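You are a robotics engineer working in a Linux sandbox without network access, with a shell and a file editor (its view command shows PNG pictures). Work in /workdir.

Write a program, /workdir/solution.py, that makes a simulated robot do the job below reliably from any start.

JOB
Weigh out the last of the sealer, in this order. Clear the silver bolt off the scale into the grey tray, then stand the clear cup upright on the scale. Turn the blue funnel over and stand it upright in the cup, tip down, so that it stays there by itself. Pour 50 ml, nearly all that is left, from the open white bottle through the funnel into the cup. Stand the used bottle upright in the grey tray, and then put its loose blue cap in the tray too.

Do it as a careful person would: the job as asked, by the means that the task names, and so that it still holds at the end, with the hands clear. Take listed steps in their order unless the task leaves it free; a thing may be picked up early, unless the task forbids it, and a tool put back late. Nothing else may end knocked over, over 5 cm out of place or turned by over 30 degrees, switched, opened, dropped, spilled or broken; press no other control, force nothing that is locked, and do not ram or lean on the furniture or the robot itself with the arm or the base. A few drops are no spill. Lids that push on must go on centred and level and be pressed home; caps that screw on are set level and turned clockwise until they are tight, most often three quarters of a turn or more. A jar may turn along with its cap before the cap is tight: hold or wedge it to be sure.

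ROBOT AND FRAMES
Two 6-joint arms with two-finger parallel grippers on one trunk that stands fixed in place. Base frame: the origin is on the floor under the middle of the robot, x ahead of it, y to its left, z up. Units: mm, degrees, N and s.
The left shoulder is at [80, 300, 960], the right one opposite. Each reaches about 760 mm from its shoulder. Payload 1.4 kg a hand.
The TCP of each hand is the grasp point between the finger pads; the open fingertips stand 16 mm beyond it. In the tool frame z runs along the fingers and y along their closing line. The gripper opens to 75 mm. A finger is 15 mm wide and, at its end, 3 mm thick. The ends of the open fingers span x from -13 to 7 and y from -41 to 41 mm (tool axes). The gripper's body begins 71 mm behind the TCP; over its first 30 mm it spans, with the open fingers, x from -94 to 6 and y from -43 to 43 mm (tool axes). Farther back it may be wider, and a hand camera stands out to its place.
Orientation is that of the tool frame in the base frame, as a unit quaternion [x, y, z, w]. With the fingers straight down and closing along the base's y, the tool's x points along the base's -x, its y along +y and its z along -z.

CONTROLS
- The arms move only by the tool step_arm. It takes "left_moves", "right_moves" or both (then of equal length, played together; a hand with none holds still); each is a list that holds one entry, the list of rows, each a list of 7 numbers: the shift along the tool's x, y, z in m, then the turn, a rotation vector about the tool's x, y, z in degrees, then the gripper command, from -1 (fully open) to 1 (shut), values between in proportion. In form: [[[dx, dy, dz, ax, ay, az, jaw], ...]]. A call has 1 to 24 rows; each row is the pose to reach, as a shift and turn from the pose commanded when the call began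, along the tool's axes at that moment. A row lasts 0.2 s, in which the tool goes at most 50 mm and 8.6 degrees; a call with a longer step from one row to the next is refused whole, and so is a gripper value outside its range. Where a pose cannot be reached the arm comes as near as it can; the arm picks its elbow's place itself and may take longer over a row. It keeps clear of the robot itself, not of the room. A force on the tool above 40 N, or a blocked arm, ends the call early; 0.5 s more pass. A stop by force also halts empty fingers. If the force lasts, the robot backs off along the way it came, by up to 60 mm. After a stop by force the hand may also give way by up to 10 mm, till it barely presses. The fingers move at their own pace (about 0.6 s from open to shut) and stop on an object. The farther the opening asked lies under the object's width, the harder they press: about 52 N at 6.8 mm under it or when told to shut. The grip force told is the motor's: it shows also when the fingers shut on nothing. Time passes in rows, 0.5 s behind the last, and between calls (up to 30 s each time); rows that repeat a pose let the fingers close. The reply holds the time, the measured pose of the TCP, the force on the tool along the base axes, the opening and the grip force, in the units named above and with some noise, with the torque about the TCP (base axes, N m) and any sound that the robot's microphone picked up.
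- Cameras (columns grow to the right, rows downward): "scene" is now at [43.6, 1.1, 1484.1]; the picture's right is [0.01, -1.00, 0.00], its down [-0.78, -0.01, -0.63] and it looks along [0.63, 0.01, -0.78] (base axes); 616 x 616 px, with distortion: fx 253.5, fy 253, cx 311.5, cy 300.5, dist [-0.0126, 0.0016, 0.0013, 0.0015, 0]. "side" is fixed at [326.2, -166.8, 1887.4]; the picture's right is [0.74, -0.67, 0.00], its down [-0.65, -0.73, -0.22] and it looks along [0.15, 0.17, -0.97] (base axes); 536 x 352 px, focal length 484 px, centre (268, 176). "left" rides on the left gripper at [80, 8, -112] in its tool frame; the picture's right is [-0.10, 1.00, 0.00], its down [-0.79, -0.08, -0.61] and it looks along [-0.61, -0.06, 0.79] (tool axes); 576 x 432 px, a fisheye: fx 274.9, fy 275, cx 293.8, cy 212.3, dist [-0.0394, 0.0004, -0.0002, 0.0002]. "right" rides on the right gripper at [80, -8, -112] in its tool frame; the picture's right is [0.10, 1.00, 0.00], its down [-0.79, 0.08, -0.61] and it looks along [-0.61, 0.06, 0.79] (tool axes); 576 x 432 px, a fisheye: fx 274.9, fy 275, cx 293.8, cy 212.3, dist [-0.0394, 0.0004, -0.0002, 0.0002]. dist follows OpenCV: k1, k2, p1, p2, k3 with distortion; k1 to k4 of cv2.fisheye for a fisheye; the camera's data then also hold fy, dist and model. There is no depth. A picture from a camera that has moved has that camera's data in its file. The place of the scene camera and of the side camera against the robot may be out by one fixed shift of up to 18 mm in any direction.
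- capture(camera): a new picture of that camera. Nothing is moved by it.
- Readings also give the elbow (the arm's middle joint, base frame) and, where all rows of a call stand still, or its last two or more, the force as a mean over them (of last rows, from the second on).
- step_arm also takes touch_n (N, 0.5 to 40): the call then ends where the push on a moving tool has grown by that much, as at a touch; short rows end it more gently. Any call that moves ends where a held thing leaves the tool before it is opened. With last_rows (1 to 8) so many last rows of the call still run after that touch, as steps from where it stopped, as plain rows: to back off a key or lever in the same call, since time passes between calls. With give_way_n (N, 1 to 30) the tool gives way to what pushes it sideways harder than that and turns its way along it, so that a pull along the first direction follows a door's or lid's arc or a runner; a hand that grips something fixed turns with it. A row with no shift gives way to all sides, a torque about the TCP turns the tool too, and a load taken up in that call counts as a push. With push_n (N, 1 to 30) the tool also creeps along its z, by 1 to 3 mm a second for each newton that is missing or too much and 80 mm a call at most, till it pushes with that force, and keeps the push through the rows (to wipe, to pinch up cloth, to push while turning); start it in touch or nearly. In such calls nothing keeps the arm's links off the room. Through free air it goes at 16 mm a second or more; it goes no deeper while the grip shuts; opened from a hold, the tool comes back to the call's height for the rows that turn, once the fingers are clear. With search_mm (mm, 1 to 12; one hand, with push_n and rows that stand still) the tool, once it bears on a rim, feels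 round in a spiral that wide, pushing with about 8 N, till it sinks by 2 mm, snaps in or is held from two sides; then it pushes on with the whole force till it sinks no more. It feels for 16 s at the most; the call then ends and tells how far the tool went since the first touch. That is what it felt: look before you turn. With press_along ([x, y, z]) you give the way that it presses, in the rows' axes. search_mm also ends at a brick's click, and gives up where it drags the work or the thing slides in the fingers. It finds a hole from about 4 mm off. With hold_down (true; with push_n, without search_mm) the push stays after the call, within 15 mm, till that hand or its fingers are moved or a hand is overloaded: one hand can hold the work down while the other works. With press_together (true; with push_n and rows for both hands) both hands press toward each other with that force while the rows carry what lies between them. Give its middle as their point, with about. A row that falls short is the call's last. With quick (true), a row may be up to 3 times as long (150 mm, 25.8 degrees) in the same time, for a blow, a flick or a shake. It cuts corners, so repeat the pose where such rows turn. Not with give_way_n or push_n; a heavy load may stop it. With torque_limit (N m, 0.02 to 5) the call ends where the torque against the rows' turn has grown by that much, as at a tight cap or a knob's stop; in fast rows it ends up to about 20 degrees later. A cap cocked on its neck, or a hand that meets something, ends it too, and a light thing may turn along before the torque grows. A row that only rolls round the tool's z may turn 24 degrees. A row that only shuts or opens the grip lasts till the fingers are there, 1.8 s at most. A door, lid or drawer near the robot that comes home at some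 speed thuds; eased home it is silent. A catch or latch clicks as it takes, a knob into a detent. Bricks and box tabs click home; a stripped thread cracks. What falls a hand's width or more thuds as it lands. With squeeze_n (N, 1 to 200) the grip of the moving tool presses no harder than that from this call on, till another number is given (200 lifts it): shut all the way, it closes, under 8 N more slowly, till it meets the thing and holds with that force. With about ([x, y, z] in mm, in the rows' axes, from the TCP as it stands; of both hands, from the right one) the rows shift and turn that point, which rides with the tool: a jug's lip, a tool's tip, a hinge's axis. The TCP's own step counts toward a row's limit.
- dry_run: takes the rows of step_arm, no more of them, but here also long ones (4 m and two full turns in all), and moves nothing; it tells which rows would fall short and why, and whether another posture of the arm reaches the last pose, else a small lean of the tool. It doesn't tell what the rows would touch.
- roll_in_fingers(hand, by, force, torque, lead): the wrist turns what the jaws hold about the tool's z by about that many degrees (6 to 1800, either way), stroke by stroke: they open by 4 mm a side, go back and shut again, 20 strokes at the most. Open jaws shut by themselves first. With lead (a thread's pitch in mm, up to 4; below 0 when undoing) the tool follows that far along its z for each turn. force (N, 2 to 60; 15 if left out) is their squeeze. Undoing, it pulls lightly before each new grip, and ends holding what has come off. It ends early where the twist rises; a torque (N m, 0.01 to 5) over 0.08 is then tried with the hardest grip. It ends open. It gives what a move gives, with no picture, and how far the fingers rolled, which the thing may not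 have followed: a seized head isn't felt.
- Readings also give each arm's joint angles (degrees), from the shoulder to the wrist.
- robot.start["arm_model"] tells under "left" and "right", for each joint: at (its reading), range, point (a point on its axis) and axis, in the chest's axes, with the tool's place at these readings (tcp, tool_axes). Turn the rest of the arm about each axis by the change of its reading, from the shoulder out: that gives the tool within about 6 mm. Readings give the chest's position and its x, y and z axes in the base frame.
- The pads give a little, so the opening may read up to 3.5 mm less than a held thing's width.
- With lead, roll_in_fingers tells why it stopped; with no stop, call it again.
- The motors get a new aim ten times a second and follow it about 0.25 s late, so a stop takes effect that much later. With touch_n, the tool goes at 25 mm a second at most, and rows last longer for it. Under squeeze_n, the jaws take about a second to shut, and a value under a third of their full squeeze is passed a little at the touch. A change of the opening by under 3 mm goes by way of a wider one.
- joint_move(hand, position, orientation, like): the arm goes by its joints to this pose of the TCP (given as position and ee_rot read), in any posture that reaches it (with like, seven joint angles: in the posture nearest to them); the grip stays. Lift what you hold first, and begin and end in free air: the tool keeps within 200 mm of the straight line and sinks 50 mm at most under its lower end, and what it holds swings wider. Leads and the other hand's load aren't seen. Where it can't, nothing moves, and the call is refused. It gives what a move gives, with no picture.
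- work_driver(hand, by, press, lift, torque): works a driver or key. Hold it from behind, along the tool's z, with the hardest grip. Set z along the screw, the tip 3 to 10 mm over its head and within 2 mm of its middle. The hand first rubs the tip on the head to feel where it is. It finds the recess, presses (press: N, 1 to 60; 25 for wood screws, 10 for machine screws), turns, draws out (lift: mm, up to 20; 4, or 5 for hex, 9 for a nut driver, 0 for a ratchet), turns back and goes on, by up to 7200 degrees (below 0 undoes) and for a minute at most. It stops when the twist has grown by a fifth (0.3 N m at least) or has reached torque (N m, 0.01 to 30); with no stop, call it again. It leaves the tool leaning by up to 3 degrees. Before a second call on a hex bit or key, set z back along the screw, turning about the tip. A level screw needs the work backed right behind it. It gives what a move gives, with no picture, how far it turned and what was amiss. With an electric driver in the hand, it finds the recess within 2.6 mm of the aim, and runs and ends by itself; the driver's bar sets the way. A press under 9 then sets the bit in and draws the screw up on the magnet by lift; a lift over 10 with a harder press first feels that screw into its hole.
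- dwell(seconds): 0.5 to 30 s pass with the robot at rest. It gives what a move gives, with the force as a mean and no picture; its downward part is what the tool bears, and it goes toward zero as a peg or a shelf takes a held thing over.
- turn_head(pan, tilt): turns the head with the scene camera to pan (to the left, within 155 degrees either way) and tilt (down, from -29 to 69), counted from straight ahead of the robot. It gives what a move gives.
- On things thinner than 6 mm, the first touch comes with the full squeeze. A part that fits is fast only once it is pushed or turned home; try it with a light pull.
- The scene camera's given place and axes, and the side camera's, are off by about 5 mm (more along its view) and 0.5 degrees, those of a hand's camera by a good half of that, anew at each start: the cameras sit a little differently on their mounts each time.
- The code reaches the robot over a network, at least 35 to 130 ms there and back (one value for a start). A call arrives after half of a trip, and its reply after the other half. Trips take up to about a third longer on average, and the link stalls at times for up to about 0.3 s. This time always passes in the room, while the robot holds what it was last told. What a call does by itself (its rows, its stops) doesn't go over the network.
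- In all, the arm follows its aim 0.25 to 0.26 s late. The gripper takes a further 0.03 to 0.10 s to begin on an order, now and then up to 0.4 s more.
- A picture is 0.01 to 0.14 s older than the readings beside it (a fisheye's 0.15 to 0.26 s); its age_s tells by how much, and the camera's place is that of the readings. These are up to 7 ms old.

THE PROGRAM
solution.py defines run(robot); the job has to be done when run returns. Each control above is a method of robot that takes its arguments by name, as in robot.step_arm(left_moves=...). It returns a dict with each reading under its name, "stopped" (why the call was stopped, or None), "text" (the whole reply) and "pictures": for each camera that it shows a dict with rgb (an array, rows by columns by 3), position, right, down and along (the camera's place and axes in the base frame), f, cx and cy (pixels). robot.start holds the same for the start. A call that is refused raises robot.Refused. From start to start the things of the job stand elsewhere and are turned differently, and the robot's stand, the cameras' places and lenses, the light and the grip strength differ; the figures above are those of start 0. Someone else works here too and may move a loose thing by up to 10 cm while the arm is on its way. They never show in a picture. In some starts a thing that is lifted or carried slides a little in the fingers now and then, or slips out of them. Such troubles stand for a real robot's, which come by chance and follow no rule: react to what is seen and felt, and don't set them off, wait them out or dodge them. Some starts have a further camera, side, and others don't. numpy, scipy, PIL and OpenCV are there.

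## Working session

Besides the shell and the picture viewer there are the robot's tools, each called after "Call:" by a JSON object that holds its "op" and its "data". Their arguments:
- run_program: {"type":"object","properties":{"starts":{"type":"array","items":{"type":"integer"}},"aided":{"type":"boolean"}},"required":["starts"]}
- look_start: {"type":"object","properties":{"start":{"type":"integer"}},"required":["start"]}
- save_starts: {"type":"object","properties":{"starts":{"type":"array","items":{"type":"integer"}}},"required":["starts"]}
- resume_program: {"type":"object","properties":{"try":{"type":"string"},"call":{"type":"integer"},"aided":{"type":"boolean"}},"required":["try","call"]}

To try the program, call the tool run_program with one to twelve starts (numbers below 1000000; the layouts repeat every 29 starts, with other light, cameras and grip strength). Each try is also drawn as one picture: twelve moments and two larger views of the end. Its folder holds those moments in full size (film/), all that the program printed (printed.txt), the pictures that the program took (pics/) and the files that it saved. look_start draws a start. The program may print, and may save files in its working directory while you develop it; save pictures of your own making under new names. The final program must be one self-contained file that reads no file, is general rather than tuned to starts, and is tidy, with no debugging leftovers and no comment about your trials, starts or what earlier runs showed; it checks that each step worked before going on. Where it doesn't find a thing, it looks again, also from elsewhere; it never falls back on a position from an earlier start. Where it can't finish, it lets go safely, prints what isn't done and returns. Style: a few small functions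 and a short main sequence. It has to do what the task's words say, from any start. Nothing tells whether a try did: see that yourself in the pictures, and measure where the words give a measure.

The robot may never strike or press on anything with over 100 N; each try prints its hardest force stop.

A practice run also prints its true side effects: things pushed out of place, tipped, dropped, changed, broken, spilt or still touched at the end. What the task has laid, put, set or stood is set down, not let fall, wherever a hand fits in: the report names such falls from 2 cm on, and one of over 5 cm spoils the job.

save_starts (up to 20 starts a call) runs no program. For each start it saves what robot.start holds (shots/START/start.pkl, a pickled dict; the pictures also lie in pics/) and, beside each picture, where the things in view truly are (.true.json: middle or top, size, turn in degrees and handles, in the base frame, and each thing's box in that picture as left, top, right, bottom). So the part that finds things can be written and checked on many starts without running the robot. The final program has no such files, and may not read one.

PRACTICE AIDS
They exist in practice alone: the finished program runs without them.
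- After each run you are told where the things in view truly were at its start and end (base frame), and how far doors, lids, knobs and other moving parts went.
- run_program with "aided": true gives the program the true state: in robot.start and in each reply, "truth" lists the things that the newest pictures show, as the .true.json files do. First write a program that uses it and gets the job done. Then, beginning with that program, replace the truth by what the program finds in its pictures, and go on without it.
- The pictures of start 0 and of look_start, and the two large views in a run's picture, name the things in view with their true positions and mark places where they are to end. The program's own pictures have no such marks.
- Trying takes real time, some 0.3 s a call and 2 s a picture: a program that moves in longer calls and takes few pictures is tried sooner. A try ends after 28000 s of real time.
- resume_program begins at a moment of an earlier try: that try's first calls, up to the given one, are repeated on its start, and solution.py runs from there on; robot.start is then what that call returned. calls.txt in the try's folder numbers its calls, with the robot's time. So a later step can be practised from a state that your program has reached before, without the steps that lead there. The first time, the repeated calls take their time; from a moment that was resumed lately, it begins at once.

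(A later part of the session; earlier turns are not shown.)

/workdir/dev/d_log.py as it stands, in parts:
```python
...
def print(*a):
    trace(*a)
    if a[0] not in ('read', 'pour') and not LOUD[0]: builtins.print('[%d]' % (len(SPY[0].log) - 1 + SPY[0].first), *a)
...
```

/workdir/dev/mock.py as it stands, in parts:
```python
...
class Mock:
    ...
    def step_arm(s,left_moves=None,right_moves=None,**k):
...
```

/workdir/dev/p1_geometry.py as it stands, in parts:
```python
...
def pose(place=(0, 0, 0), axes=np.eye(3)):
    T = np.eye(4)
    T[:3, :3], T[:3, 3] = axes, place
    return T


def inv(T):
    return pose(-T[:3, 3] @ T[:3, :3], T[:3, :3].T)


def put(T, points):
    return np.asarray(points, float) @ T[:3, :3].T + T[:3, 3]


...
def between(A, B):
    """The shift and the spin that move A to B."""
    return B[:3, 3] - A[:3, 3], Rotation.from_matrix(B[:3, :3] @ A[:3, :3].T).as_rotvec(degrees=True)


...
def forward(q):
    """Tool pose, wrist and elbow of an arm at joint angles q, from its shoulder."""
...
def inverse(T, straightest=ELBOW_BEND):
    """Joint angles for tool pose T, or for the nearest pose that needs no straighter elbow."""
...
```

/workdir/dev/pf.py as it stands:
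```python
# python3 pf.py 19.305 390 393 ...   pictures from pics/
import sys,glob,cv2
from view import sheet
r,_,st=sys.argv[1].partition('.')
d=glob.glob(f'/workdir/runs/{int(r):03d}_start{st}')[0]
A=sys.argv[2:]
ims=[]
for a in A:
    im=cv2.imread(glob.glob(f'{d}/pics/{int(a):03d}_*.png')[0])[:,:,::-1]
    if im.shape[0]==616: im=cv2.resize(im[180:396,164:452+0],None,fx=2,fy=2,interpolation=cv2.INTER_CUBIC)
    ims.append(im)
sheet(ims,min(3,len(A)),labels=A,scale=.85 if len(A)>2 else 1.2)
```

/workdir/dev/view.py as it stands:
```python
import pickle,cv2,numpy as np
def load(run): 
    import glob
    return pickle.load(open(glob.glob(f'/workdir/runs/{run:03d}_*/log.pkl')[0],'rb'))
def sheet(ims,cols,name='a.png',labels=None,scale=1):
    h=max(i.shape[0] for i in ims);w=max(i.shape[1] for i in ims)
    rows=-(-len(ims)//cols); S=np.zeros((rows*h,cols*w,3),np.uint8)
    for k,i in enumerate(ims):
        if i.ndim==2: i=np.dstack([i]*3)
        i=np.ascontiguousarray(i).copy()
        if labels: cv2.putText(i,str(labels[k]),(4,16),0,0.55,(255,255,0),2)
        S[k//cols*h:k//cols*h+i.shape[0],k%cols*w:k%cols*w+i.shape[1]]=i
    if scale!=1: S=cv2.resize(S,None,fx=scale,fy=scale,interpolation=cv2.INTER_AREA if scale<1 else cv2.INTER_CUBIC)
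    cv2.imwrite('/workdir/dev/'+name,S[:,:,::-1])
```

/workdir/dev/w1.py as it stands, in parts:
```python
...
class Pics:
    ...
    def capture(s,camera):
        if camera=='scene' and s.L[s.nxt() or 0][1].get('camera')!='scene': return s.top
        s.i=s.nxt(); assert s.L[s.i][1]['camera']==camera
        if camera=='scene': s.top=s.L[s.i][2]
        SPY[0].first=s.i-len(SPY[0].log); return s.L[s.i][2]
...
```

```bash
cd /workdir; ls runs/023_start332 runs/023_start332/film; grep -n "left the tool" runs/023_start332/calls.txt | cut -c1-200; awk 'NR>=300 && NR<=330' runs/023_start332/calls.txt | cut -c1-260; ls runs/023_start332/pics | grep png | tail -50 | tr '\n' ' '
```

```text
runs/023_start332:
calls.txt
film
film.png
pics
printed.txt
solution.py

runs/023_start332/film:
00_0s.png
01_45s.png
02_94s.png
03_112s.png
04_149s.png
05_188s.png
06_256s.png
07_319s.png
08_427s.png
09_488s.png
10_563s.png
11_594s.png
300 406.0 s dwell
301 407.1 s dwell
302 407.1 s capture
303 409.1 s dwell
304 409.1 s capture
305 410.7 s step_arm
306 411.8 s dwell
307 411.9 s capture
308 415.9 s step_arm
309 417.0 s dwell
310 417.1 s capture
311 419.0 s dwell
312 420.1 s dwell
313 420.1 s capture
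314 422.2 s dwell
315 423.3 s dwell
316 423.3 s capture
317 426.4 s step_arm
318 427.2 s step_arm
319 427.3 s capture
320 428.4 s dwell
321 428.5 s capture
322 429.9 s dwell
323 430.0 s capture
324 446.7 s step_arm
325 447.7 s dwell
326 447.8 s capture
327 448.6 s step_arm
328 449.7 s dwell
329 450.6 s step_arm
330 453.6 s step_arm
313_left.png 316_left.png 320_left.png 323_left.png 325_right.png 328_left.png 331_left.png 334_left.png 336_right.png 339_left.png 343_left.png 346_left.png 349_left.png 352_scene.png 354_left.png 356_right.png 359_left.png 367_scene.png 369_left.png 371_right.png 376_scene.png 378_left.png 380_right.png 385_scene.png 387_left.png 389_right.png 391_left.png 394_right.png 400_scene.png 402_left.png 404_right.png 409_scene.png 411_left.png 413_right.png 418_scene.png 420_left.png 422_right.png 424_left.png 427_right.png 433_scene.png 435_left.png 437_right.png 442_scene.png 444_left.png 446_right.png 451_scene.png 453_left.png 455_right.png 457_left.png 460_right.png 
```

```bash
cd /workdir/dev; python3 pf.py 23.327 5 7 9; cat ../runs/023_start327/pics/005_scene.json; cat g5.py
```

```text
{"position": [38.4, -0.1, 1477.9], "right": [-0.0004, -1.0, 0.0], "down": [-0.8192, 0.0003, -0.5735], "along": [0.5735, -0.0002, -0.8192], "f": 298.4, "cx": 311.5, "cy": 300.5, "fy": 297.9, "dist": [-0.0126, 0.0016, 0.0013, 0.0015, 0], "model": "radial", "age_s": 0.04}from g1 import *
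class Replay:
    class Refused(Exception): pass
    def __init__(s,L):
        s.L=L[:9]; s.i=0
        for _,_,r in s.L:
            for p in (r.get('pictures') or {}).values():
                if p['rgb'].ndim<3: p['rgb']=cv2.imdecode(p['rgb'],1)
        s.start=L[0][2]
    def __getattr__(s,n):
        def f(**k):
            s.i+=1; assert s.L[s.i][0]==n; return s.L[s.i][2]
        return f
_bf=best_fit; G={}
def best_fit(views,thing,poses,*a):
    if len(views)<3: return _bf(views,thing,poses,*a)
    r=[(_bf(views,thing,[T],*a),thing.T) for T in poses]; f,thing.T=max(r,key=lambda x:x[0])
    G[thing]=(f,max([0]+[x for x,T in r if size((T-thing.T)[:3,3])>20])); return f
for d in sorted(glob.glob(sys.argv[2]))[int(sys.argv[1])::2]:
    L=load(d); tt={t['name']:t for x in L[:9] for t in x[2].get('truth') or []}
    for t in THINGS: t.T,t.lost=None,True
    t0=time.time(); b=Bench(Replay(L)); b.wake(); off=middle(scale)-tt[NAMES[scale]]['centre']
    print(d[8:],*['%s %.2f/%.2f e%.0f'%(t.name[:3],*G.get(t,(0,0)),size(middle(t)-tt[NAMES[t]]['centre']-off)) if t.T is not None else t.name+' NONE' for t in (bottle,tray,cap,cup,bolt)],'%.0fs'%(time.time()-t0),flush=True)
```

View /workdir/dev/a.png

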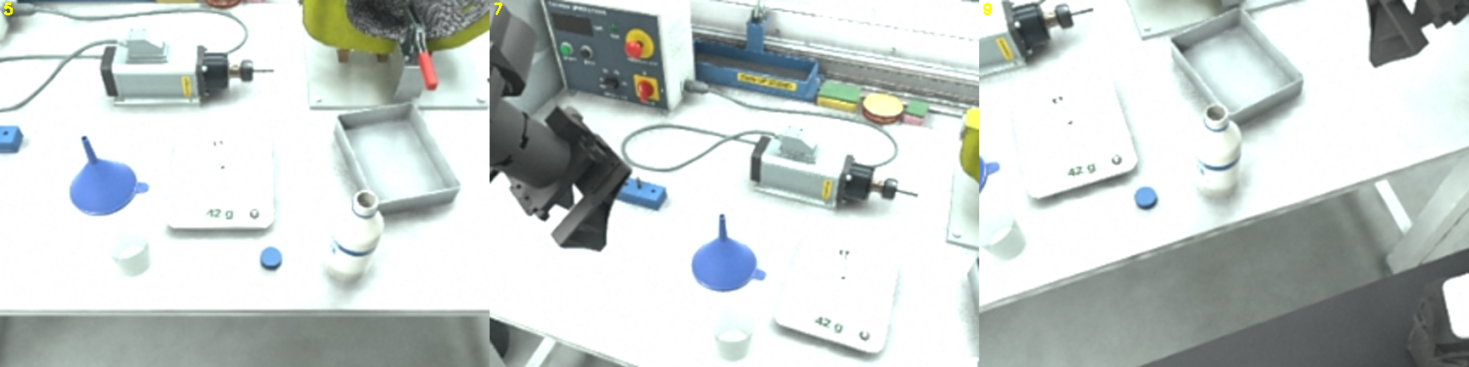

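```bash
cd /workdir/dev; python3 pf.py 23.327 11 14; cp a.png b.png; python3 pf.py 23.332 336 349 352 354 356 359; ls ../shots | wc -l; ls ../shots | tr '\n' ' '; cat g1.py; cat view.py
```

```text
60
0 1 10 11 12 13 14 15 16 17 18 19 2 20 200 201 202 203 204 205 206 207 208 209 21 210 211 212 213 214 215 216 217 218 219 22 23 24 25 26 27 28 29 3 30 31 32 33 34 35 36 37 38 39 4 5 6 7 8 9 import glob,sys,pickle,time
exec(compile(''.join(open(f).read() for f in sorted(glob.glob('p[0-9]_*.py'))),'sol','exec'))
np.set_printoptions(precision=2,suppress=True,linewidth=200)
NAMES={scale:'kitchen scale',tray:'scrap tray',funnel:'funnel',bottle:'laminate sealer bottle',cap:'lid',cup:'mixing cup',bolt:'bolt'}
def load(d): return pickle.load(open(d+'/log.pkl','rb'))
def viewof(L,n):
    p=dict(list(L[n][2]['pictures'].values())[0]); p['rgb']=cv2.imdecode(p['rgb'],1); return View(p)
def tpose(t):
    T=pose([*t["centre"][:2], t["foot_top_z"][0]], turn("z", t["yaw"])) @ pose([-10.5 * (t["name"] == "funnel"), 0, 0])
    return T@pose((-29,0,8.5),turn('y',90)) if t['name']=='bolt' else T
def scores(view,thing,poses,shifts):
    found=[]
    for T in poses:
        rows = thing.outline(view.T[:3, 3], T); rows = rows[::len(rows) // 60 + 1]
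        fit = view.edges(view.soft, view.pixels(rows[:, :3] + shifts[:, None]), view.trace(rows)[1], rows)[1].mean(1)
        found.append((fit.max(), moved(T, shifts[fit.argmax()])))
    return sorted(found,key=lambda x:-x[0])
if __name__=='__main__':
  for d in sorted(glob.glob('../runs/01[456]_*')):
    L=load(d); v=viewof(L,4); tt={t['name']:t for t in L[0][2]['truth']}; o=[]
    for th in (bottle,cup,cap):
        T0=tpose(tt[NAMES[th]]); f=scores(v,th,[resting(th,p,0) for p in WHOLE_BENCH],square(48,4))
        good=[(k,round(float(s),2)) for k,(s,T) in enumerate(f) if size((T-T0)[:2,3])<35]; bad=[round(float(s),2) for s,T in f if size((T-T0)[:2,3])>35]
        o.append(f'{th.name} {good[:1]} {bad[0]} {bad[4]}')
    print(d[8:],*o)
import pickle,cv2,numpy as np
def load(run): 
    import glob
    return pickle.load(open(glob.glob(f'/workdir/runs/{run:03d}_*/log.pkl')[0],'rb'))
def sheet(ims,cols,name='a.png',labels=None,scale=1):
    h=max(i.shape[0] for i in ims);w=max(i.shape[1] for i in ims)
    rows=-(-len(ims)//cols); S=np.zeros((rows*h,cols*w,3),np.uint8)
    for k,i in enumerate(ims):
        if i.ndim==2: i=np.dstack([i]*3)
        i=np.ascontiguousarray(i).copy()
        if labels: cv2.putText(i,str(labels[k]),(4,16),0,0.55,(255,255,0),2)
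        S[k//cols*h:k//cols*h+i.shape[0],k%cols*w:k%cols*w+i.shape[1]]=i
    if scale!=1: S=cv2.resize(S,None,fx=scale,fy=scale,interpolation=cv2.INTER_AREA if scale<1 else cv2.INTER_CUBIC)
    cv2.imwrite('/workdir/dev/'+name,S[:,:,::-1])
```

View /workdir/dev/b.png

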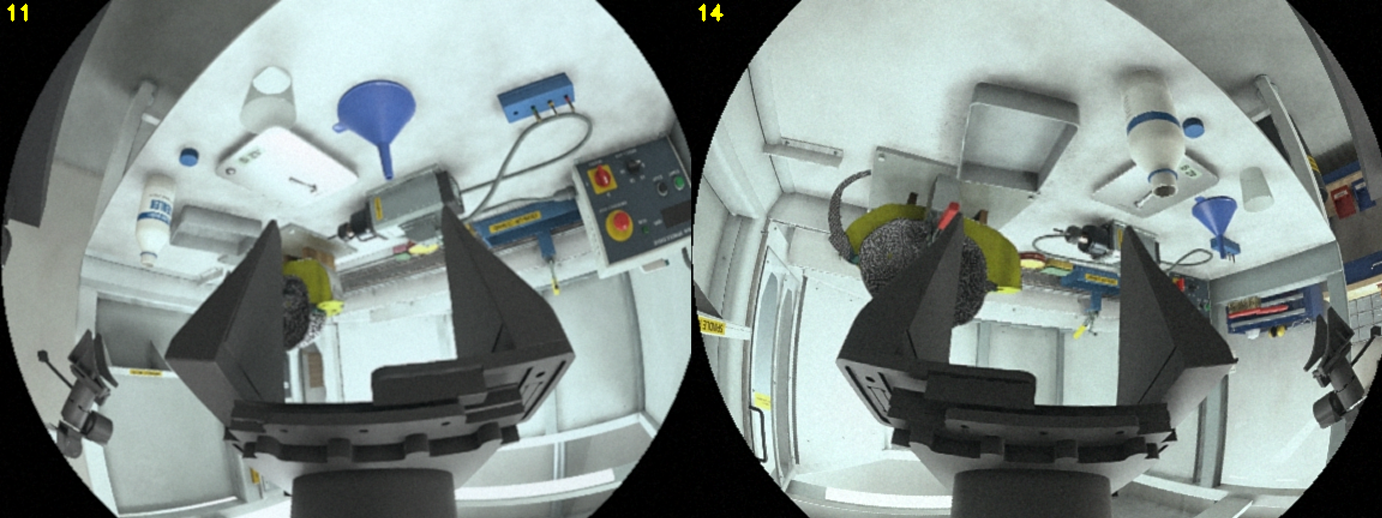

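View /workdir/dev/a.png

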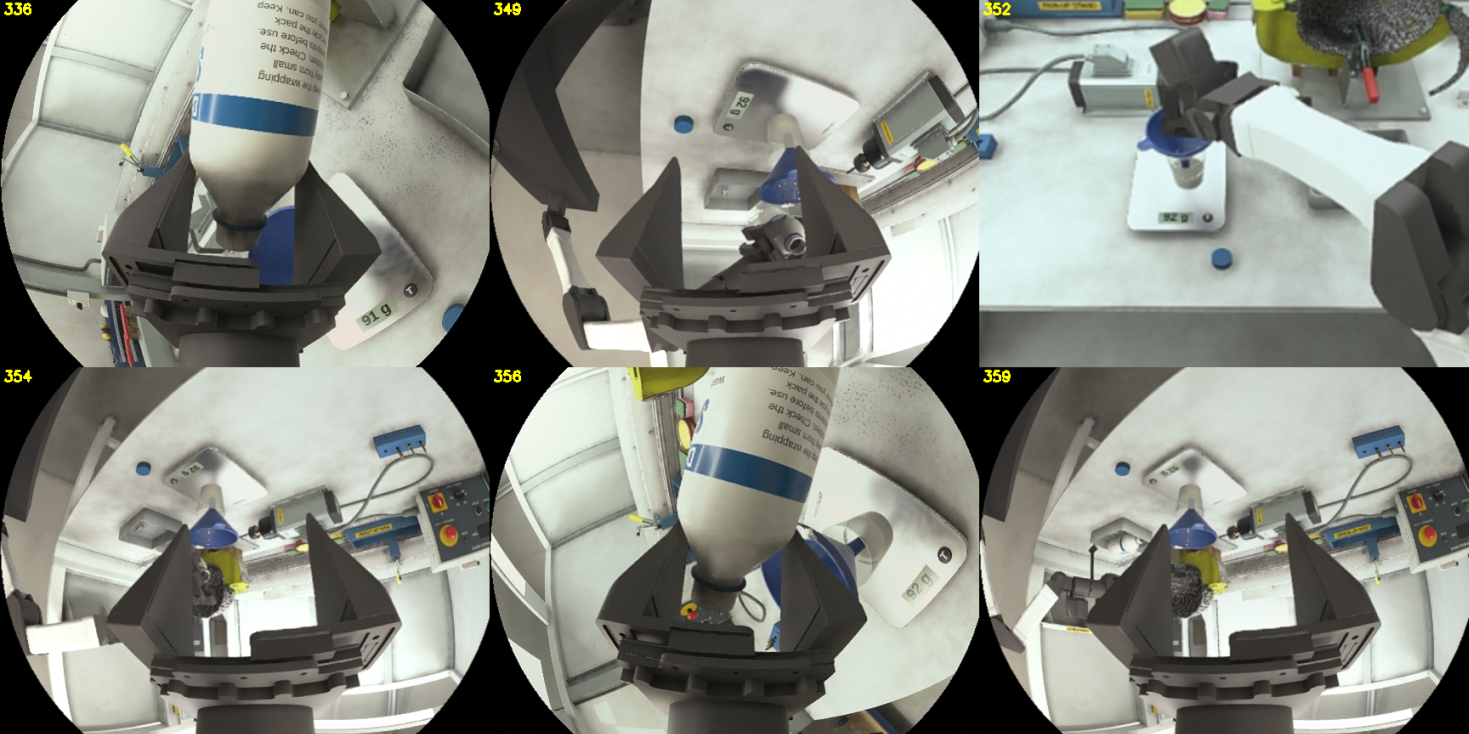

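```bash
cd /workdir; cat > solution.py <<'E'
def run(robot):
    s = robot.start
    print({k: s[k] for k in s if k.startswith('right') or k in ('clock', 'stopped')})
    r = robot.capture(camera='scene')
    for t in r['truth']:
        if 'sealer' in t['name'] or 'tray' in t['name'] or 'lever' in t['name']: print(t)
E
cat runs/023_start332/pics/356_right.json; cat dev/sl.py
```

```text
{"position": [519.5, -79.4, 1062.8], "right": [-0.5517, -0.0659, -0.8315], "down": [-0.6323, 0.6832, 0.3654], "along": [0.5439, 0.7273, -0.4186], "f": 274.9, "cx": 293.8, "cy": 212.3, "fy": 275.0, "dist": [-0.0394, 0.0004, -0.0002, 0.0002], "model": "fisheye", "age_s": 0.252}# in-hand slides: true centre in the (read) tool frame along each hold
import sys,glob,pickle,re,numpy as np
from scipy.spatial.transform import Rotation as R
S={'funnel':'funnel','laminate sealer bottle':'bottle','lid':'cap','mixing cup':'cup','bolt':'bolt'}
for r in sys.argv[1:]:
 r,_,st=r.partition('.')
 for d in sorted(glob.glob(f'/workdir/runs/{int(r):03d}_start{st or "*"}')):
    L=pickle.load(open(d+'/log.pkl','rb')); cur={}; H={'left':None,'right':None}; out=[]
    for i,(n,k,rep) in enumerate(L):
        new={S[t['name']]:t for t in rep.get('truth') or [] if t['name'] in S}; cur.update(new)
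        for s in H:
            if s+'_moves' not in k: continue
            p=np.array(rep[s+'_position']); A=R.from_quat(rep[s+'_ee_rot']).as_matrix()
            if k[s+'_moves'][0][-1][6]<1 or rep[s+'_finger_gap']<1:
                if H[s] and len(H[s][2])>1:
                    X=np.array(H[s][2]); D=X[:,1:]-X[0,1:]; j=np.argmax(np.linalg.norm(D[:,:3],axis=1)); 
                    if abs(D[:,:3]).max()>4.5 or abs(D[:,3]).max()>5: out.append('%s[%d]%s a%.0f'%(H[s][0],X[j,0],str(D[j,:3].round().astype(int).tolist()).replace(' ',''),abs(D[:,3]).max()))
                H[s]=None; continue
            if not H[s]:
                name=min(cur,key=lambda x:np.linalg.norm(cur[x]['centre']-p)); H[s]=[name,A.T@[0,0,1] if cur[name]['tilt']<3 else None,[]]
            t=new.get(H[s][0])
            if t: H[s][2].append([i,*A.T@(t['centre']-p),0 if H[s][1] is None else t['tilt']-np.degrees(np.arccos(np.clip((A@H[s][1])[2],-1,1)))])
    print(d[14:],' '.join(out))
```

Call:
{"op": "resume_program", "data": {"try": "023_start332", "call": 324, "aided": true}}

```text
start 332: the program ran to its end; ended at 447 s after 1 calls; force stops 0; side effects: resin tipped; scrap tray was pushed out of place; resin was dropped, not set down; picture: runs/024_start332/film.png
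truly, at the start (base frame, mm): bolt middle [583.0, 60.0, 827.0], turned -50.0 degrees; scrap tray middle [591.0, -228.0, 822.0], turned 93.0 degrees; mixing cup middle [410.0, 230.0, 835.0], turned -90.0 degrees; kitchen scale pan top [588.0, 100.0, 818.0], turned -90.0 degrees; funnel middle [550.0, 290.0, 862.0], turned -90.0 degrees; laminate sealer bottle middle [367.0, -123.0, 884.0], turned 74.0 degrees; lid middle [410.0, 20.0, 808.0], turned -90.0 degrees; kitchen scale tare button middle [484.0, 45.0, 819.0], slid to -0.0 (shut 0.0, open 2.0); toggle clamp lever middle [729.0, -247.0, 917.0], turned to -0.0 degrees (shut 0.0, open 62.0); kitchen scale middle [570.0, 100.0, 809.0], turned -90.0 degrees; burr stand middle [650.0, 530.0, 815.0], turned -90.0 degrees; medium router burr middle [650.0, 575.0, 833.0], turned -90.0 degrees; carbon offcut middle [815.0, -429.0, 911.0], turned -90.0 degrees
truly, at the end (base frame, mm): bolt middle [571.0, -303.0, 813.0], turned -90.0 degrees; scrap tray middle [601.0, -295.0, 822.0], turned 81.0 degrees; mixing cup middle [570.0, 82.0, 853.0], turned -100.0 degrees; kitchen scale pan top [588.0, 100.0, 818.0], turned -90.0 degrees; funnel middle [566.0, 94.0, 884.0], turned 125.0 degrees; laminate sealer bottle middle [636.0, -300.0, 837.0], turned -8.0 degrees; lid middle [410.0, 20.0, 808.0], turned -90.0 degrees; toggle clamp lever middle [729.0, -247.0, 917.0], turned to -0.1 degrees (shut 0.0, open 62.0); toggle clamp arm middle [868.0, -247.0, 916.0], turned to 0.0 degrees (shut -1.0, open 100.0); carbon offcut middle [815.0, -429.0, 911.0], turned -90.0 degrees; carbon helmet shell middle [927.0, -238.0, 981.0], turned -90.0 degrees; black router burr middle [790.0, 31.0, 850.0], turned 0.0 degrees;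 kitchen scale tare button middle [484.0, 45.0, 819.0], slid to -0.0 (shut 0.0, open 2.0); collet nut middle [790.0, 58.0, 850.0], turned 0.0 degrees; kitchen scale middle [570.0, 100.0, 809.0], turned -90.0 degrees
truly, parts that move: kitchen scale tare button slides from 0 (shut) to 2 (open) mm: -0 at the start, -0 to -0 on the way, -0 at the end; toggle clamp lever turns from 0 (shut) to 62 (open) degrees: -0 at the start, -0.1 to -0 on the way, -0.1 at the end; toggle clamp arm turns from -1 (shut) to 100 (open) degrees: 0 at the start, 0 to 0 on the way, 0 at the end
{'stopped': 'stopped in row 23 (right hand): the held thing left the tool; the commanded pose is now the measured one', 'clock': 446.7, 'right_position': [626.1, -275.2, 976.1], 'right_ee_rot': [-0.079, 0.717, -0.042, 0.691], 'right_ft_force': [2.8, 1.9, -2.8], 'right_ft_torque': [-0.03, -0.1, -0.07], 'right_finger_gap': 34.3, 'right_gripper_force': 0.1, 'right_joint angles': [3.4, 26.7, 0.0, 118.3, -52.7, 90.7, -9.7], 'right_elbow': [198.1, -292.0, 1196.0], "right joints allow a turn about the tool's z of": [120.0, -100.0]}
{'name': 'scrap tray', 'centre': [601.0, -295.0, 822.0], 'size': [200.0, 150.0, 45.0], 'yaw': 81.0, 'tilt': 0, 'foot_top_z': [800.0, 845.0]}
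{'name': 'laminate sealer bottle', 'centre': [636.0, -300.0, 837.0], 'size': [66.0, 66.0, 168.0], 'yaw': -8.0, 'tilt': 90, 'foot_top_z': [792.0, 882.0]}
{'name': 'toggle clamp lever', 'centre': [729.0, -247.0, 917.0], 'handles': [[703.0, -247.0, 918.0]], 'moves': 'turns', 'axis': [0.0, 1.0, 0.0], 'pivot': [780.0, -247.0, 900.0], 'now': -0.1, 'shut_open': [0.0, 62.0]}
```

```bash
cd /workdir; cat dev/p1_geometry.py > solution.py; cat >> solution.py <<'E'

import time
np.set_printoptions(precision=0, suppress=True)
def rd(r): return pose(r['right_position'], Rotation.from_quat(r['right_ee_rot']).as_matrix())
def show(r):
    T = rd(r); t = {x['name']: x for x in r['truth']}; b = t.get('laminate sealer bottle'); y = t.get('scrap tray')
    print(r['clock'], T[:3, 3], 'gap', r['right_finger_gap'], r['right_gripper_force'], r['right_ft_force'], b and (b['centre'], b['tilt'], b['foot_top_z'], put(inv(T), b['centre'])), y and (y['centre'], y['yaw']), r['stopped'])
def run(robot):
    s = robot.start; show(s)
    base = np.array([80, -300, 960.])
    A = rd(s); B = pose([626.1, -275.2, 978], Rotation.from_quat([-0.079, 0.717, -0.042, 0.691]).as_matrix())
    qa, qb = (inverse(pose(-base) @ T) for T in (A, B)); print(qa, qb)
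    robot.capture(camera='scene'); time.sleep(10)
    told = A
    Q = np.linspace(qa, qb, 25)[1:]
    for k in range(0, 24, 2):
        P = [pose(base) @ forward(q)[0] for q in Q[k:k + 2]]
        rows = [np.r_[a / 1000, b, 1].tolist() for a, b in (between(np.eye(4), inv(told) @ T) for T in P)]
        r = robot.step_arm(right_moves=[rows]); told = P[-1]; show(r)
        if r['stopped']: break
E
cd dev; timeout 500 python3 sl.py 14 15 16 17 18 20 21 | grep -v "^[_a-z0-9]* $" | cut -c1-160
```

```text
014_start10 bolt[33][1,5,-1] a2 funnel[90][13,0,1] a2 funnel[125][6,3,0] a0 bottle[173][0,5,4] a4
014_start12 bolt[90][1,-5,0] a0 funnel[179][-14,-20,4] a0 bottle[330][13,-3,1] a1 cap[379][2,-6,0] a1
014_start14 bolt[33][-3,-5,1] a2 cup[68][-1,9,-4] a6 funnel[94][-14,1,-10] a0 funnel[129][-16,-21,6] a0 bottle[264][7,-8,-10] a3 cap[352][3,-5,-2] a1
014_start17 bolt[30][7,-5,-9] a3 cup[65][1,-6,-1] a1 funnel[89][0,2,6] a1 funnel[114][-21,-25,3] a0 bottle[207][10,-7,-9] a1 cap[270][6,-5,-2] a1
014_start18 cup[84][3,5,1] a1 funnel[108][-14,2,0] a2 funnel[131][7,4,-3] a0 bottle[303][-8,3,1] a1
014_start2 bolt[53][-2,6,-4] a2 cup[83][6,4,1] a1 funnel[111][-27,12,1] a3 funnel[131][0,9,2] a0 bottle[313][-7,2,3] a1 cap[365][-2,6,0] a1
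014_start20 funnel[108][5,8,-2] a0
014_start24 funnel[84][9,3,5] a0 funnel[103][-7,-2,1] a0 bottle[287][1,0,-5] a1
014_start26 bolt[54][3,9,-4] a0 funnel[114][-7,0,3] a2 funnel[133][10,26,-2] a0 bottle[255][-14,10,6] a2 cap[357][-2,11,1] a1
014_start3 funnel[84][-13,1,1] a2 funnel[103][-2,7,3] a0 bottle[152][1,2,5] a2
014_start4 cup[61][0,7,-2] a1 funnel[85][-22,4,-2] a2
014_start60 bolt[27][-5,7,-1] a1 cup[59][5,6,1] a2 funnel[86][-27,12,1] a3 funnel[106][-1,11,2] a0 bottle[330][-5,1,5] a1 cap[414][-2,6,1] a1
015_start116 bolt[27][-4,6,1] a1 funnel[86][-5,1,-5] a0 funnel[105][4,15,0] a0 bottle[277][-3,7,-1] a1 cap[324][0,5,0] a2
015_start117 cup[65][2,5,0] a1 funnel[94][-12,-1,-9] a0 funnel[116][-4,-8,0] a0 bottle[242][-1,0,-8] a2
015_start121 bolt[34][1,-6,-6] a5 cup[65][-2,-5,-5] a5 funnel[90][14,5,11] a0 funnel[114][-10,-20,-1] a0 bottle[251][6,-4,-15] a3 cap[313][9,-5,-1] a3
015_start122 funnel[91][-13,5,2] a2 funnel[110][-11,-13,3] a0 bottle[267][6,-1,0] a2
015_start123 funnel[120][-12,3,5] a2 funnel[152][1,8,5] a0 bottle[313][-4,4,7] a1 cap[366][-1,5,0] a1
015_start124 funnel[83][7,3,3] a0
015_start125 bolt[36][1,2,5] a1 bolt[200][0,-10,0] a0 funnel[254][-9,8,8] a2 funnel[274][-16,-15,5] a0 bottle[444][10,-6,0] a2 cap[502][1,-5,-2] a1
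015_start127 bolt[32][-4,-6,6] a0 cup[60][2,-5,0] a0 funnel[89][-13,1,3] a2 funnel[123][-7,-24,-3] a0 bottle[284][9,-5,-15] a4
015_start129 funnel[88][5,2,4] a0 funnel[117][-9,7,7] a0 bottle[271][-3,7,2] a2 cap[325][-6,4,-1] a1
015_start131 bolt[28][1,-13,-4] a0 funnel[86][10,2,4] a1 funnel[107][-29,-31,11] a0 bottle[274][11,-3,2] a5 cap[340][3,-14,0] a2
015_start132 bolt[27][4,6,1] a1 cup[91][1,9,-2] a1 funnel[114][-37,12,1] a4 funnel[133][0,11,2] a0 bottle[328][-6,5,6] a1
015_start135 funnel[118][17,4,14] a4 funnel[138][-7,5,4] a0 bottle[307][-5,1,4] a1
016_start125 bolt[28][-1,4,5] a1 bolt[63][6,-3,-1] a1 funnel[114][-9,6,8] a2 funnel[133][-17,-17,6] a0 bottle[318][11,-5,1] a2 cap[371][4,-7,-2] a1
016_start138 funnel[85][6,3,4] a0 funnel[107][5,12,-5] a0 bottle[242][-10,2,-15] a2 cap[315][1,6,-1] a1
016_start139 funnel[87][-5,1,-2] a0
016_start141 cup[59][3,-5,0] a1 funnel[84][-23,4,5] a3 funnel[109][-4,-11,1] a0 bottle[299][5,0,-2] a1
016_start143 funnel[86][5,-1,-1] a1
016_start144 bolt[33][-1,5,3] a2 bolt[61][-1,-4,5] a0 funnel[133][-10,2,3] a3 funnel[163][-10,-17,1] a0 bottle[314][5,0,-4] a2
016_start146 cup[51][2,5,0] a1 funnel[82][-11,1,-8] a0 funnel[101][-6,-5,1] a0 bottle[263][1,-1,-8] a2
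016_start147 bolt[27][-3,9,-1] a5 cup[66][5,5,1] a1 funnel[92][-26,13,2] a3 funnel[111][-1,10,2] a0 bottle[279][-5,1,6] a2 cap[344][-2,6,0] a1
016_start154 bolt[27][0,4,4] a1 bolt[63][6,-3,-2] a1 funnel[117][-9,8,8] a2 funnel[136][-18,-17,6] a0 bottle[268][10,-5,0] a1 cap[347][3,-7,-3] a1
016_start158 bolt[57][-3,5,-3] a1 funnel[112][5,0,4] a0 funnel[142][7,10,0] a0 bottle[319][-3,7,1] a1 cap[371][-6,2,-1] a1
016_start163 funnel[123][-14,3,-2] a2 funnel[142][6,11,0] a0 bottle[241][-7,5,-2] a2
018_start11 bolt[32][-3,-3,3] a5 funnel[84][-13,3,3] a2 funnel[106][-9,-21,0] a0 bottle[282][9,-6,-16] a4 cap[354][5,-3,-3] a1
018_start137 bolt[56][-4,6,0] a0 funnel[113][8,0,0] a1 funnel[132][-1,11,2] a0 bottle[287][-6,2,1] a2 cap[340][-3,6,-1] a1
018_start144 bolt[27][1,5,4] a2 bolt[61][-2,-6,2] a0 funnel[115][-12,2,1] a2 funnel[134][-10,-9,0] a0 bottle[314][0,-1,-12] a5 cap[362][144,23,12] a27
018_start171 bolt[56][4,8,-5] a0 funnel[113][-8,1,3] a2 funnel[133][9,25,-2] a0 bottle[303][-15,9,6] a2 cap[380][-4,12,0] a1
018_start191 bolt[26][7,-7,-7] a2 funnel[80][0,3,5] a1 funnel[99][-23,-23,4] a0 bottle[270][8,-4,-8] a7 cap[320][7,-6,-3] a1
018_start200 bolt[63][3,9,-5] a1 funnel[125][-8,1,3] a2 funnel[144][10,26,-2] a0 bottle[287][-10,8,6] a3 cap[426][-2,12,-2] a2
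018_start210 bolt[30][2,5,1] a0 funnel[115][-11,5,5] a3 funnel[135][-5,4,3] a0 bottle[282][-3,6,7] a1
018_start212 funnel[149][-9,5,8] a3 funnel[168][-18,-17,6] a0 bottle[337][12,-5,0] a1 cap[401][2,-7,-3] a1
018_start214 bolt[32][-2,-5,7] a1 funnel[91][-13,1,3] a2 funnel[126][-12,-24,0] a0 bottle[284][10,-5,-16] a4 cap[343][5,-2,-2] a1
018_start217 bolt[32][-3,-6,0] a2 cup[60][0,9,-2] a2 funnel[85][-14,1,-10] a0 funnel[105][-16,-25,6] a0 bottle[296][6,-11,-10] a5 cap[356][5,-1,-2] a1
018_start218 bolt[34][4,-13,2] a1 funnel[89][11,3,4] a1 funnel[111][-31,-30,10] a0 bottle[268][13,-3,1] a3 cap[338][8,-15,1] a6
018_start29 funnel[93][-5,2,-4] a0 funnel[113][3,13,-1] a0 bottle[285][-4,7,-1] a1
020_start304 bolt[32][-1,-6,0] a1 cup[61][2,9,0] a1 funnel[85][-14,2,-10] a1 funnel[104][-19,-21,5] a0 bottle[265][4,-12,-10] a1 cap[332][5,-6,-1] a2
020_start305 bolt[52][8,-14,-8] a4 funnel[109][11,1,4] a0 funnel[129][-28,-31,11] a0 bottle[337][15,-4,0] a5 cap[395][1,-12,-3] a1
020_start308 bolt[23][0,4,5] a1 cup[87][3,5,0] a1 funnel[111][-14,0,-1] a2 funnel[130][4,8,1] a0 bottle[349][-7,3,-6] a2
020_start310 bolt[30][0,7,-1] a1 funnel[122][5,11,-1] a0
021_start310 bolt[30][-3,5,-1] a1 funnel[109][3,10,-2] a0 bottle[293][-3,5,0] a1 cap[335][0,5,0] a1
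021_start312 bolt[30][-2,2,-5] a3 funnel[90][6,2,4] a0 funnel[109][5,14,-3] a0 bottle[284][-10,1,-13] a3 cap[338][3,9,-3] a1
021_start313 funnel[116][-5,0,-2] a0
021_start314 funnel[91][9,2,5] a0 funnel[120][-6,-4,1] a0 bottle[305][1,0,-5] a2
021_start315 funnel[88][-23,6,4] a4 funnel[110][-5,-12,1] a0 bottle[145][95,86,-22] a29 bottle[176][60,1,17] a4
021_start316 bolt[59][4,10,-5] a1 funnel[113][-8,1,3] a2 funnel[134][10,27,-1] a0 bottle[275][-13,8,6] a2 cap[365][-1,9,-1] a1
021_start317 funnel[108][-5,0,2] a0
021_start318 funnel[109][-11,2,1] a2 funnel[128][-11,-9,3] a0
021_start319 bolt[30][-3,6,1] a1 cup[58][5,3,1] a1 funnel[84][-5,2,-5] a0 funnel[104][3,13,0] a0 bottle[282][-4,9,0] a1
021_start320 cup[64][4,6,1] a1 funnel[91][-11,1,-9] a0 funnel[122][-3,-13,0] a0 bottle[253][0,-1,-7] a2
021_start321 bolt[26][-5,8,-1] a3 cup[57][5,5,0] a1 funnel[87][-25,8,2] a3 funnel[106][-1,11,2] a0 bottle[183][-3,3,6] a2 cap[337][-1,5,-1] a1
021_start322 funnel[92][-13,1,1] a4 funnel[112][-2,6,2] a0 bottle[294][0,1,5] a2
```

Call:
{"op": "resume_program", "data": {"try": "023_start332", "call": 323, "aided": true}}

```text
start 332: the program ran to its end; ended at 453 s after 13 calls; force stops 0; side effects: resin is still touched; picture: runs/025_start332/film.png
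truly, at the start (base frame, mm): bolt middle [583.0, 60.0, 827.0], turned -50.0 degrees; scrap tray middle [591.0, -228.0, 822.0], turned 93.0 degrees; mixing cup middle [410.0, 230.0, 835.0], turned -90.0 degrees; kitchen scale pan top [588.0, 100.0, 818.0], turned -90.0 degrees; funnel middle [550.0, 290.0, 862.0], turned -90.0 degrees; laminate sealer bottle middle [367.0, -123.0, 884.0], turned 74.0 degrees; lid middle [410.0, 20.0, 808.0], turned -90.0 degrees; kitchen scale tare button middle [484.0, 45.0, 819.0], slid to -0.0 (shut 0.0, open 2.0); toggle clamp lever middle [729.0, -247.0, 917.0], turned to -0.0 degrees (shut 0.0, open 62.0); kitchen scale middle [570.0, 100.0, 809.0], turned -90.0 degrees; burr stand middle [650.0, 530.0, 815.0], turned -90.0 degrees; medium router burr middle [650.0, 575.0, 833.0], turned -90.0 degrees; carbon offcut middle [815.0, -429.0, 911.0], turned -90.0 degrees
truly, at the end (base frame, mm): bolt middle [568.0, -257.0, 813.0], turned -81.0 degrees; scrap tray middle [592.0, -228.0, 822.0], turned 93.0 degrees; mixing cup middle [570.0, 82.0, 853.0], turned -100.0 degrees; kitchen scale pan top [588.0, 100.0, 818.0], turned -90.0 degrees; funnel middle [566.0, 94.0, 884.0], turned 125.0 degrees; laminate sealer bottle middle [632.0, -271.0, 927.0], turned 15.0 degrees; lid middle [410.0, 20.0, 808.0], turned -90.0 degrees; toggle clamp lever middle [729.0, -247.0, 917.0], turned to -0.1 degrees (shut 0.0, open 62.0); toggle clamp arm middle [868.0, -247.0, 916.0], turned to 0.0 degrees (shut -1.0, open 100.0); carbon offcut middle [815.0, -429.0, 911.0], turned -90.0 degrees; carbon helmet shell middle [927.0, -238.0, 981.0], turned -90.0 degrees; black router burr middle [790.0, 31.0, 850.0], turned 0.0 degrees;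 kitchen scale tare button middle [484.0, 45.0, 819.0], slid to -0.0 (shut 0.0, open 2.0); collet nut middle [790.0, 58.0, 850.0], turned 0.0 degrees; kitchen scale middle [570.0, 100.0, 809.0], turned -90.0 degrees
truly, parts that move: kitchen scale tare button slides from 0 (shut) to 2 (open) mm: -0 at the start, -0 to -0 on the way, -0 at the end; toggle clamp lever turns from 0 (shut) to 62 (open) degrees: -0 at the start, -0.1 to -0 on the way, -0.1 at the end; toggle clamp arm turns from -1 (shut) to 100 (open) degrees: 0 at the start, 0 to 0 on the way, 0 at the end
430.0 [ 598.   17. 1004.] gap 58.6 28.8 [4.9, 4.3, 0.2] ([603.0, -20.0, 981.0], 62, [901.0, 1062.0], array([40., 14., 11.])) ([592.0, -228.0, 822.0], 93.0) None
[ 42.  41.  66.  21.  25. -64.] [  4.  23. 124. -54.   1. -10.]
441.1 [612.  -6. 996.] gap 58.6 29.3 [6.5, 6.3, 0.0] ([615.0, -42.0, 970.0], 56, [885.0, 1055.0], array([41., 14., 10.])) ([592.0, -228.0, 822.0], 93.0) None
442.0 [625. -29. 989.] gap 58.6 29.2 [7.4, 6.0, 1.1] ([626.0, -62.0, 959.0], 50, [869.0, 1049.0], array([41., 14., 10.])) ([592.0, -228.0, 822.0], 93.0) None
443.1 [637. -53. 982.] gap 58.6 28.9 [4.8, 2.1, 0.7] ([637.0, -85.0, 949.0], 43, [856.0, 1042.0], array([43., 12., 10.])) ([592.0, -228.0, 822.0], 93.0) None
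444.1 [646. -79. 977.] gap 58.6 29.0 [6.9, 4.5, -0.4] ([645.0, -106.0, 941.0], 37, [847.0, 1036.0], array([42., 13., 10.])) ([592.0, -228.0, 822.0], 93.0) None
445.0 [ 652. -103.  971.] gap 58.6 29.3 [6.4, 2.8, 0.3] ([651.0, -127.0, 933.0], 31, [838.0, 1029.0], array([43., 12., 10.])) ([592.0, -228.0, 822.0], 93.0) None
446.0 [ 658. -131.  971.] gap 58.6 28.9 [2.1, 1.9, -0.7] ([657.0, -150.0, 931.0], 25, [837.0, 1026.0], array([42., 12., 10.])) ([592.0, -228.0, 822.0], 93.0) None
447.0 [ 660. -155.  973.] gap 58.6 29.6 [-0.3, -0.7, -1.7] ([660.0, -171.0, 932.0], 20, [840.0, 1025.0], array([42., 10., 10.])) ([592.0, -228.0, 822.0], 93.0) None
447.9 [ 659. -180.  975.] gap 58.6 29.2 [5.7, 1.6, -0.6] ([660.0, -190.0, 932.0], 15, [842.0, 1022.0], array([42., 11., 10.])) ([592.0, -228.0, 822.0], 93.0) None
448.9 [ 655. -198.  975.] gap 58.6 28.8 [5.1, 3.0, -0.2] ([657.0, -204.0, 931.0], 11, [840.0, 1022.0], array([41., 12.,  9.])) ([592.0, -228.0, 822.0], 93.0) None
450.4 [ 647. -210.  974.] gap 58.1 32.0 [4.6, 4.3, -1.5] ([651.0, -209.0, 929.0], 10, [839.0, 1019.0], array([41., 13., 10.])) ([592.0, -228.0, 822.0], 93.0) None
451.4 [ 636. -225.  972.] gap 58.1 32.2 [-0.8, 4.4, 0.4] ([641.0, -219.0, 928.0], 14, [838.0, 1018.0], array([41., 14., 10.])) ([592.0, -228.0, 822.0], 93.0) None
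452.8 [ 627. -275.  972.] gap 57.1 32.2 [4.6, 0.1, -2.9] ([632.0, -271.0, 927.0], 15, [834.0, 1020.0], array([43., 10.,  8.])) ([592.0, -228.0, 822.0], 93.0) None
```

```bash
cd /workdir/dev; ls ../runs/023_start332/pics | grep "right.png" | tr '\n' ' '; python3 - <<'E'
import glob,cv2
from view import sheet
F=[f for f in sorted(glob.glob('../runs/023_start332/pics/*right.png')) if 140<int(f.split('/')[-1][:3])<200]
sheet([cv2.imread(f)[:,:,::-1] for f in F][:12],4,labels=[f[-13:-10] for f in F],scale=.6)
E
```

```text
000_right.png 010_right.png 015_right.png 019_right.png 022_right.png 032_right.png 042_right.png 106_right.png 111_right.png 119_right.png 125_right.png 129_right.png 132_right.png 148_right.png 151_right.png 155_right.png 158_right.png 167_right.png 170_right.png 184_right.png 196_right.png 208_right.png 219_right.png 244_right.png 274_right.png 292_right.png 307_right.png 325_right.png 336_right.png 356_right.png 371_right.png 380_right.png 389_right.png 394_right.png 404_right.png 413_right.png 422_right.png 427_right.png 437_right.png 446_right.png 455_right.png 460_right.png 
```

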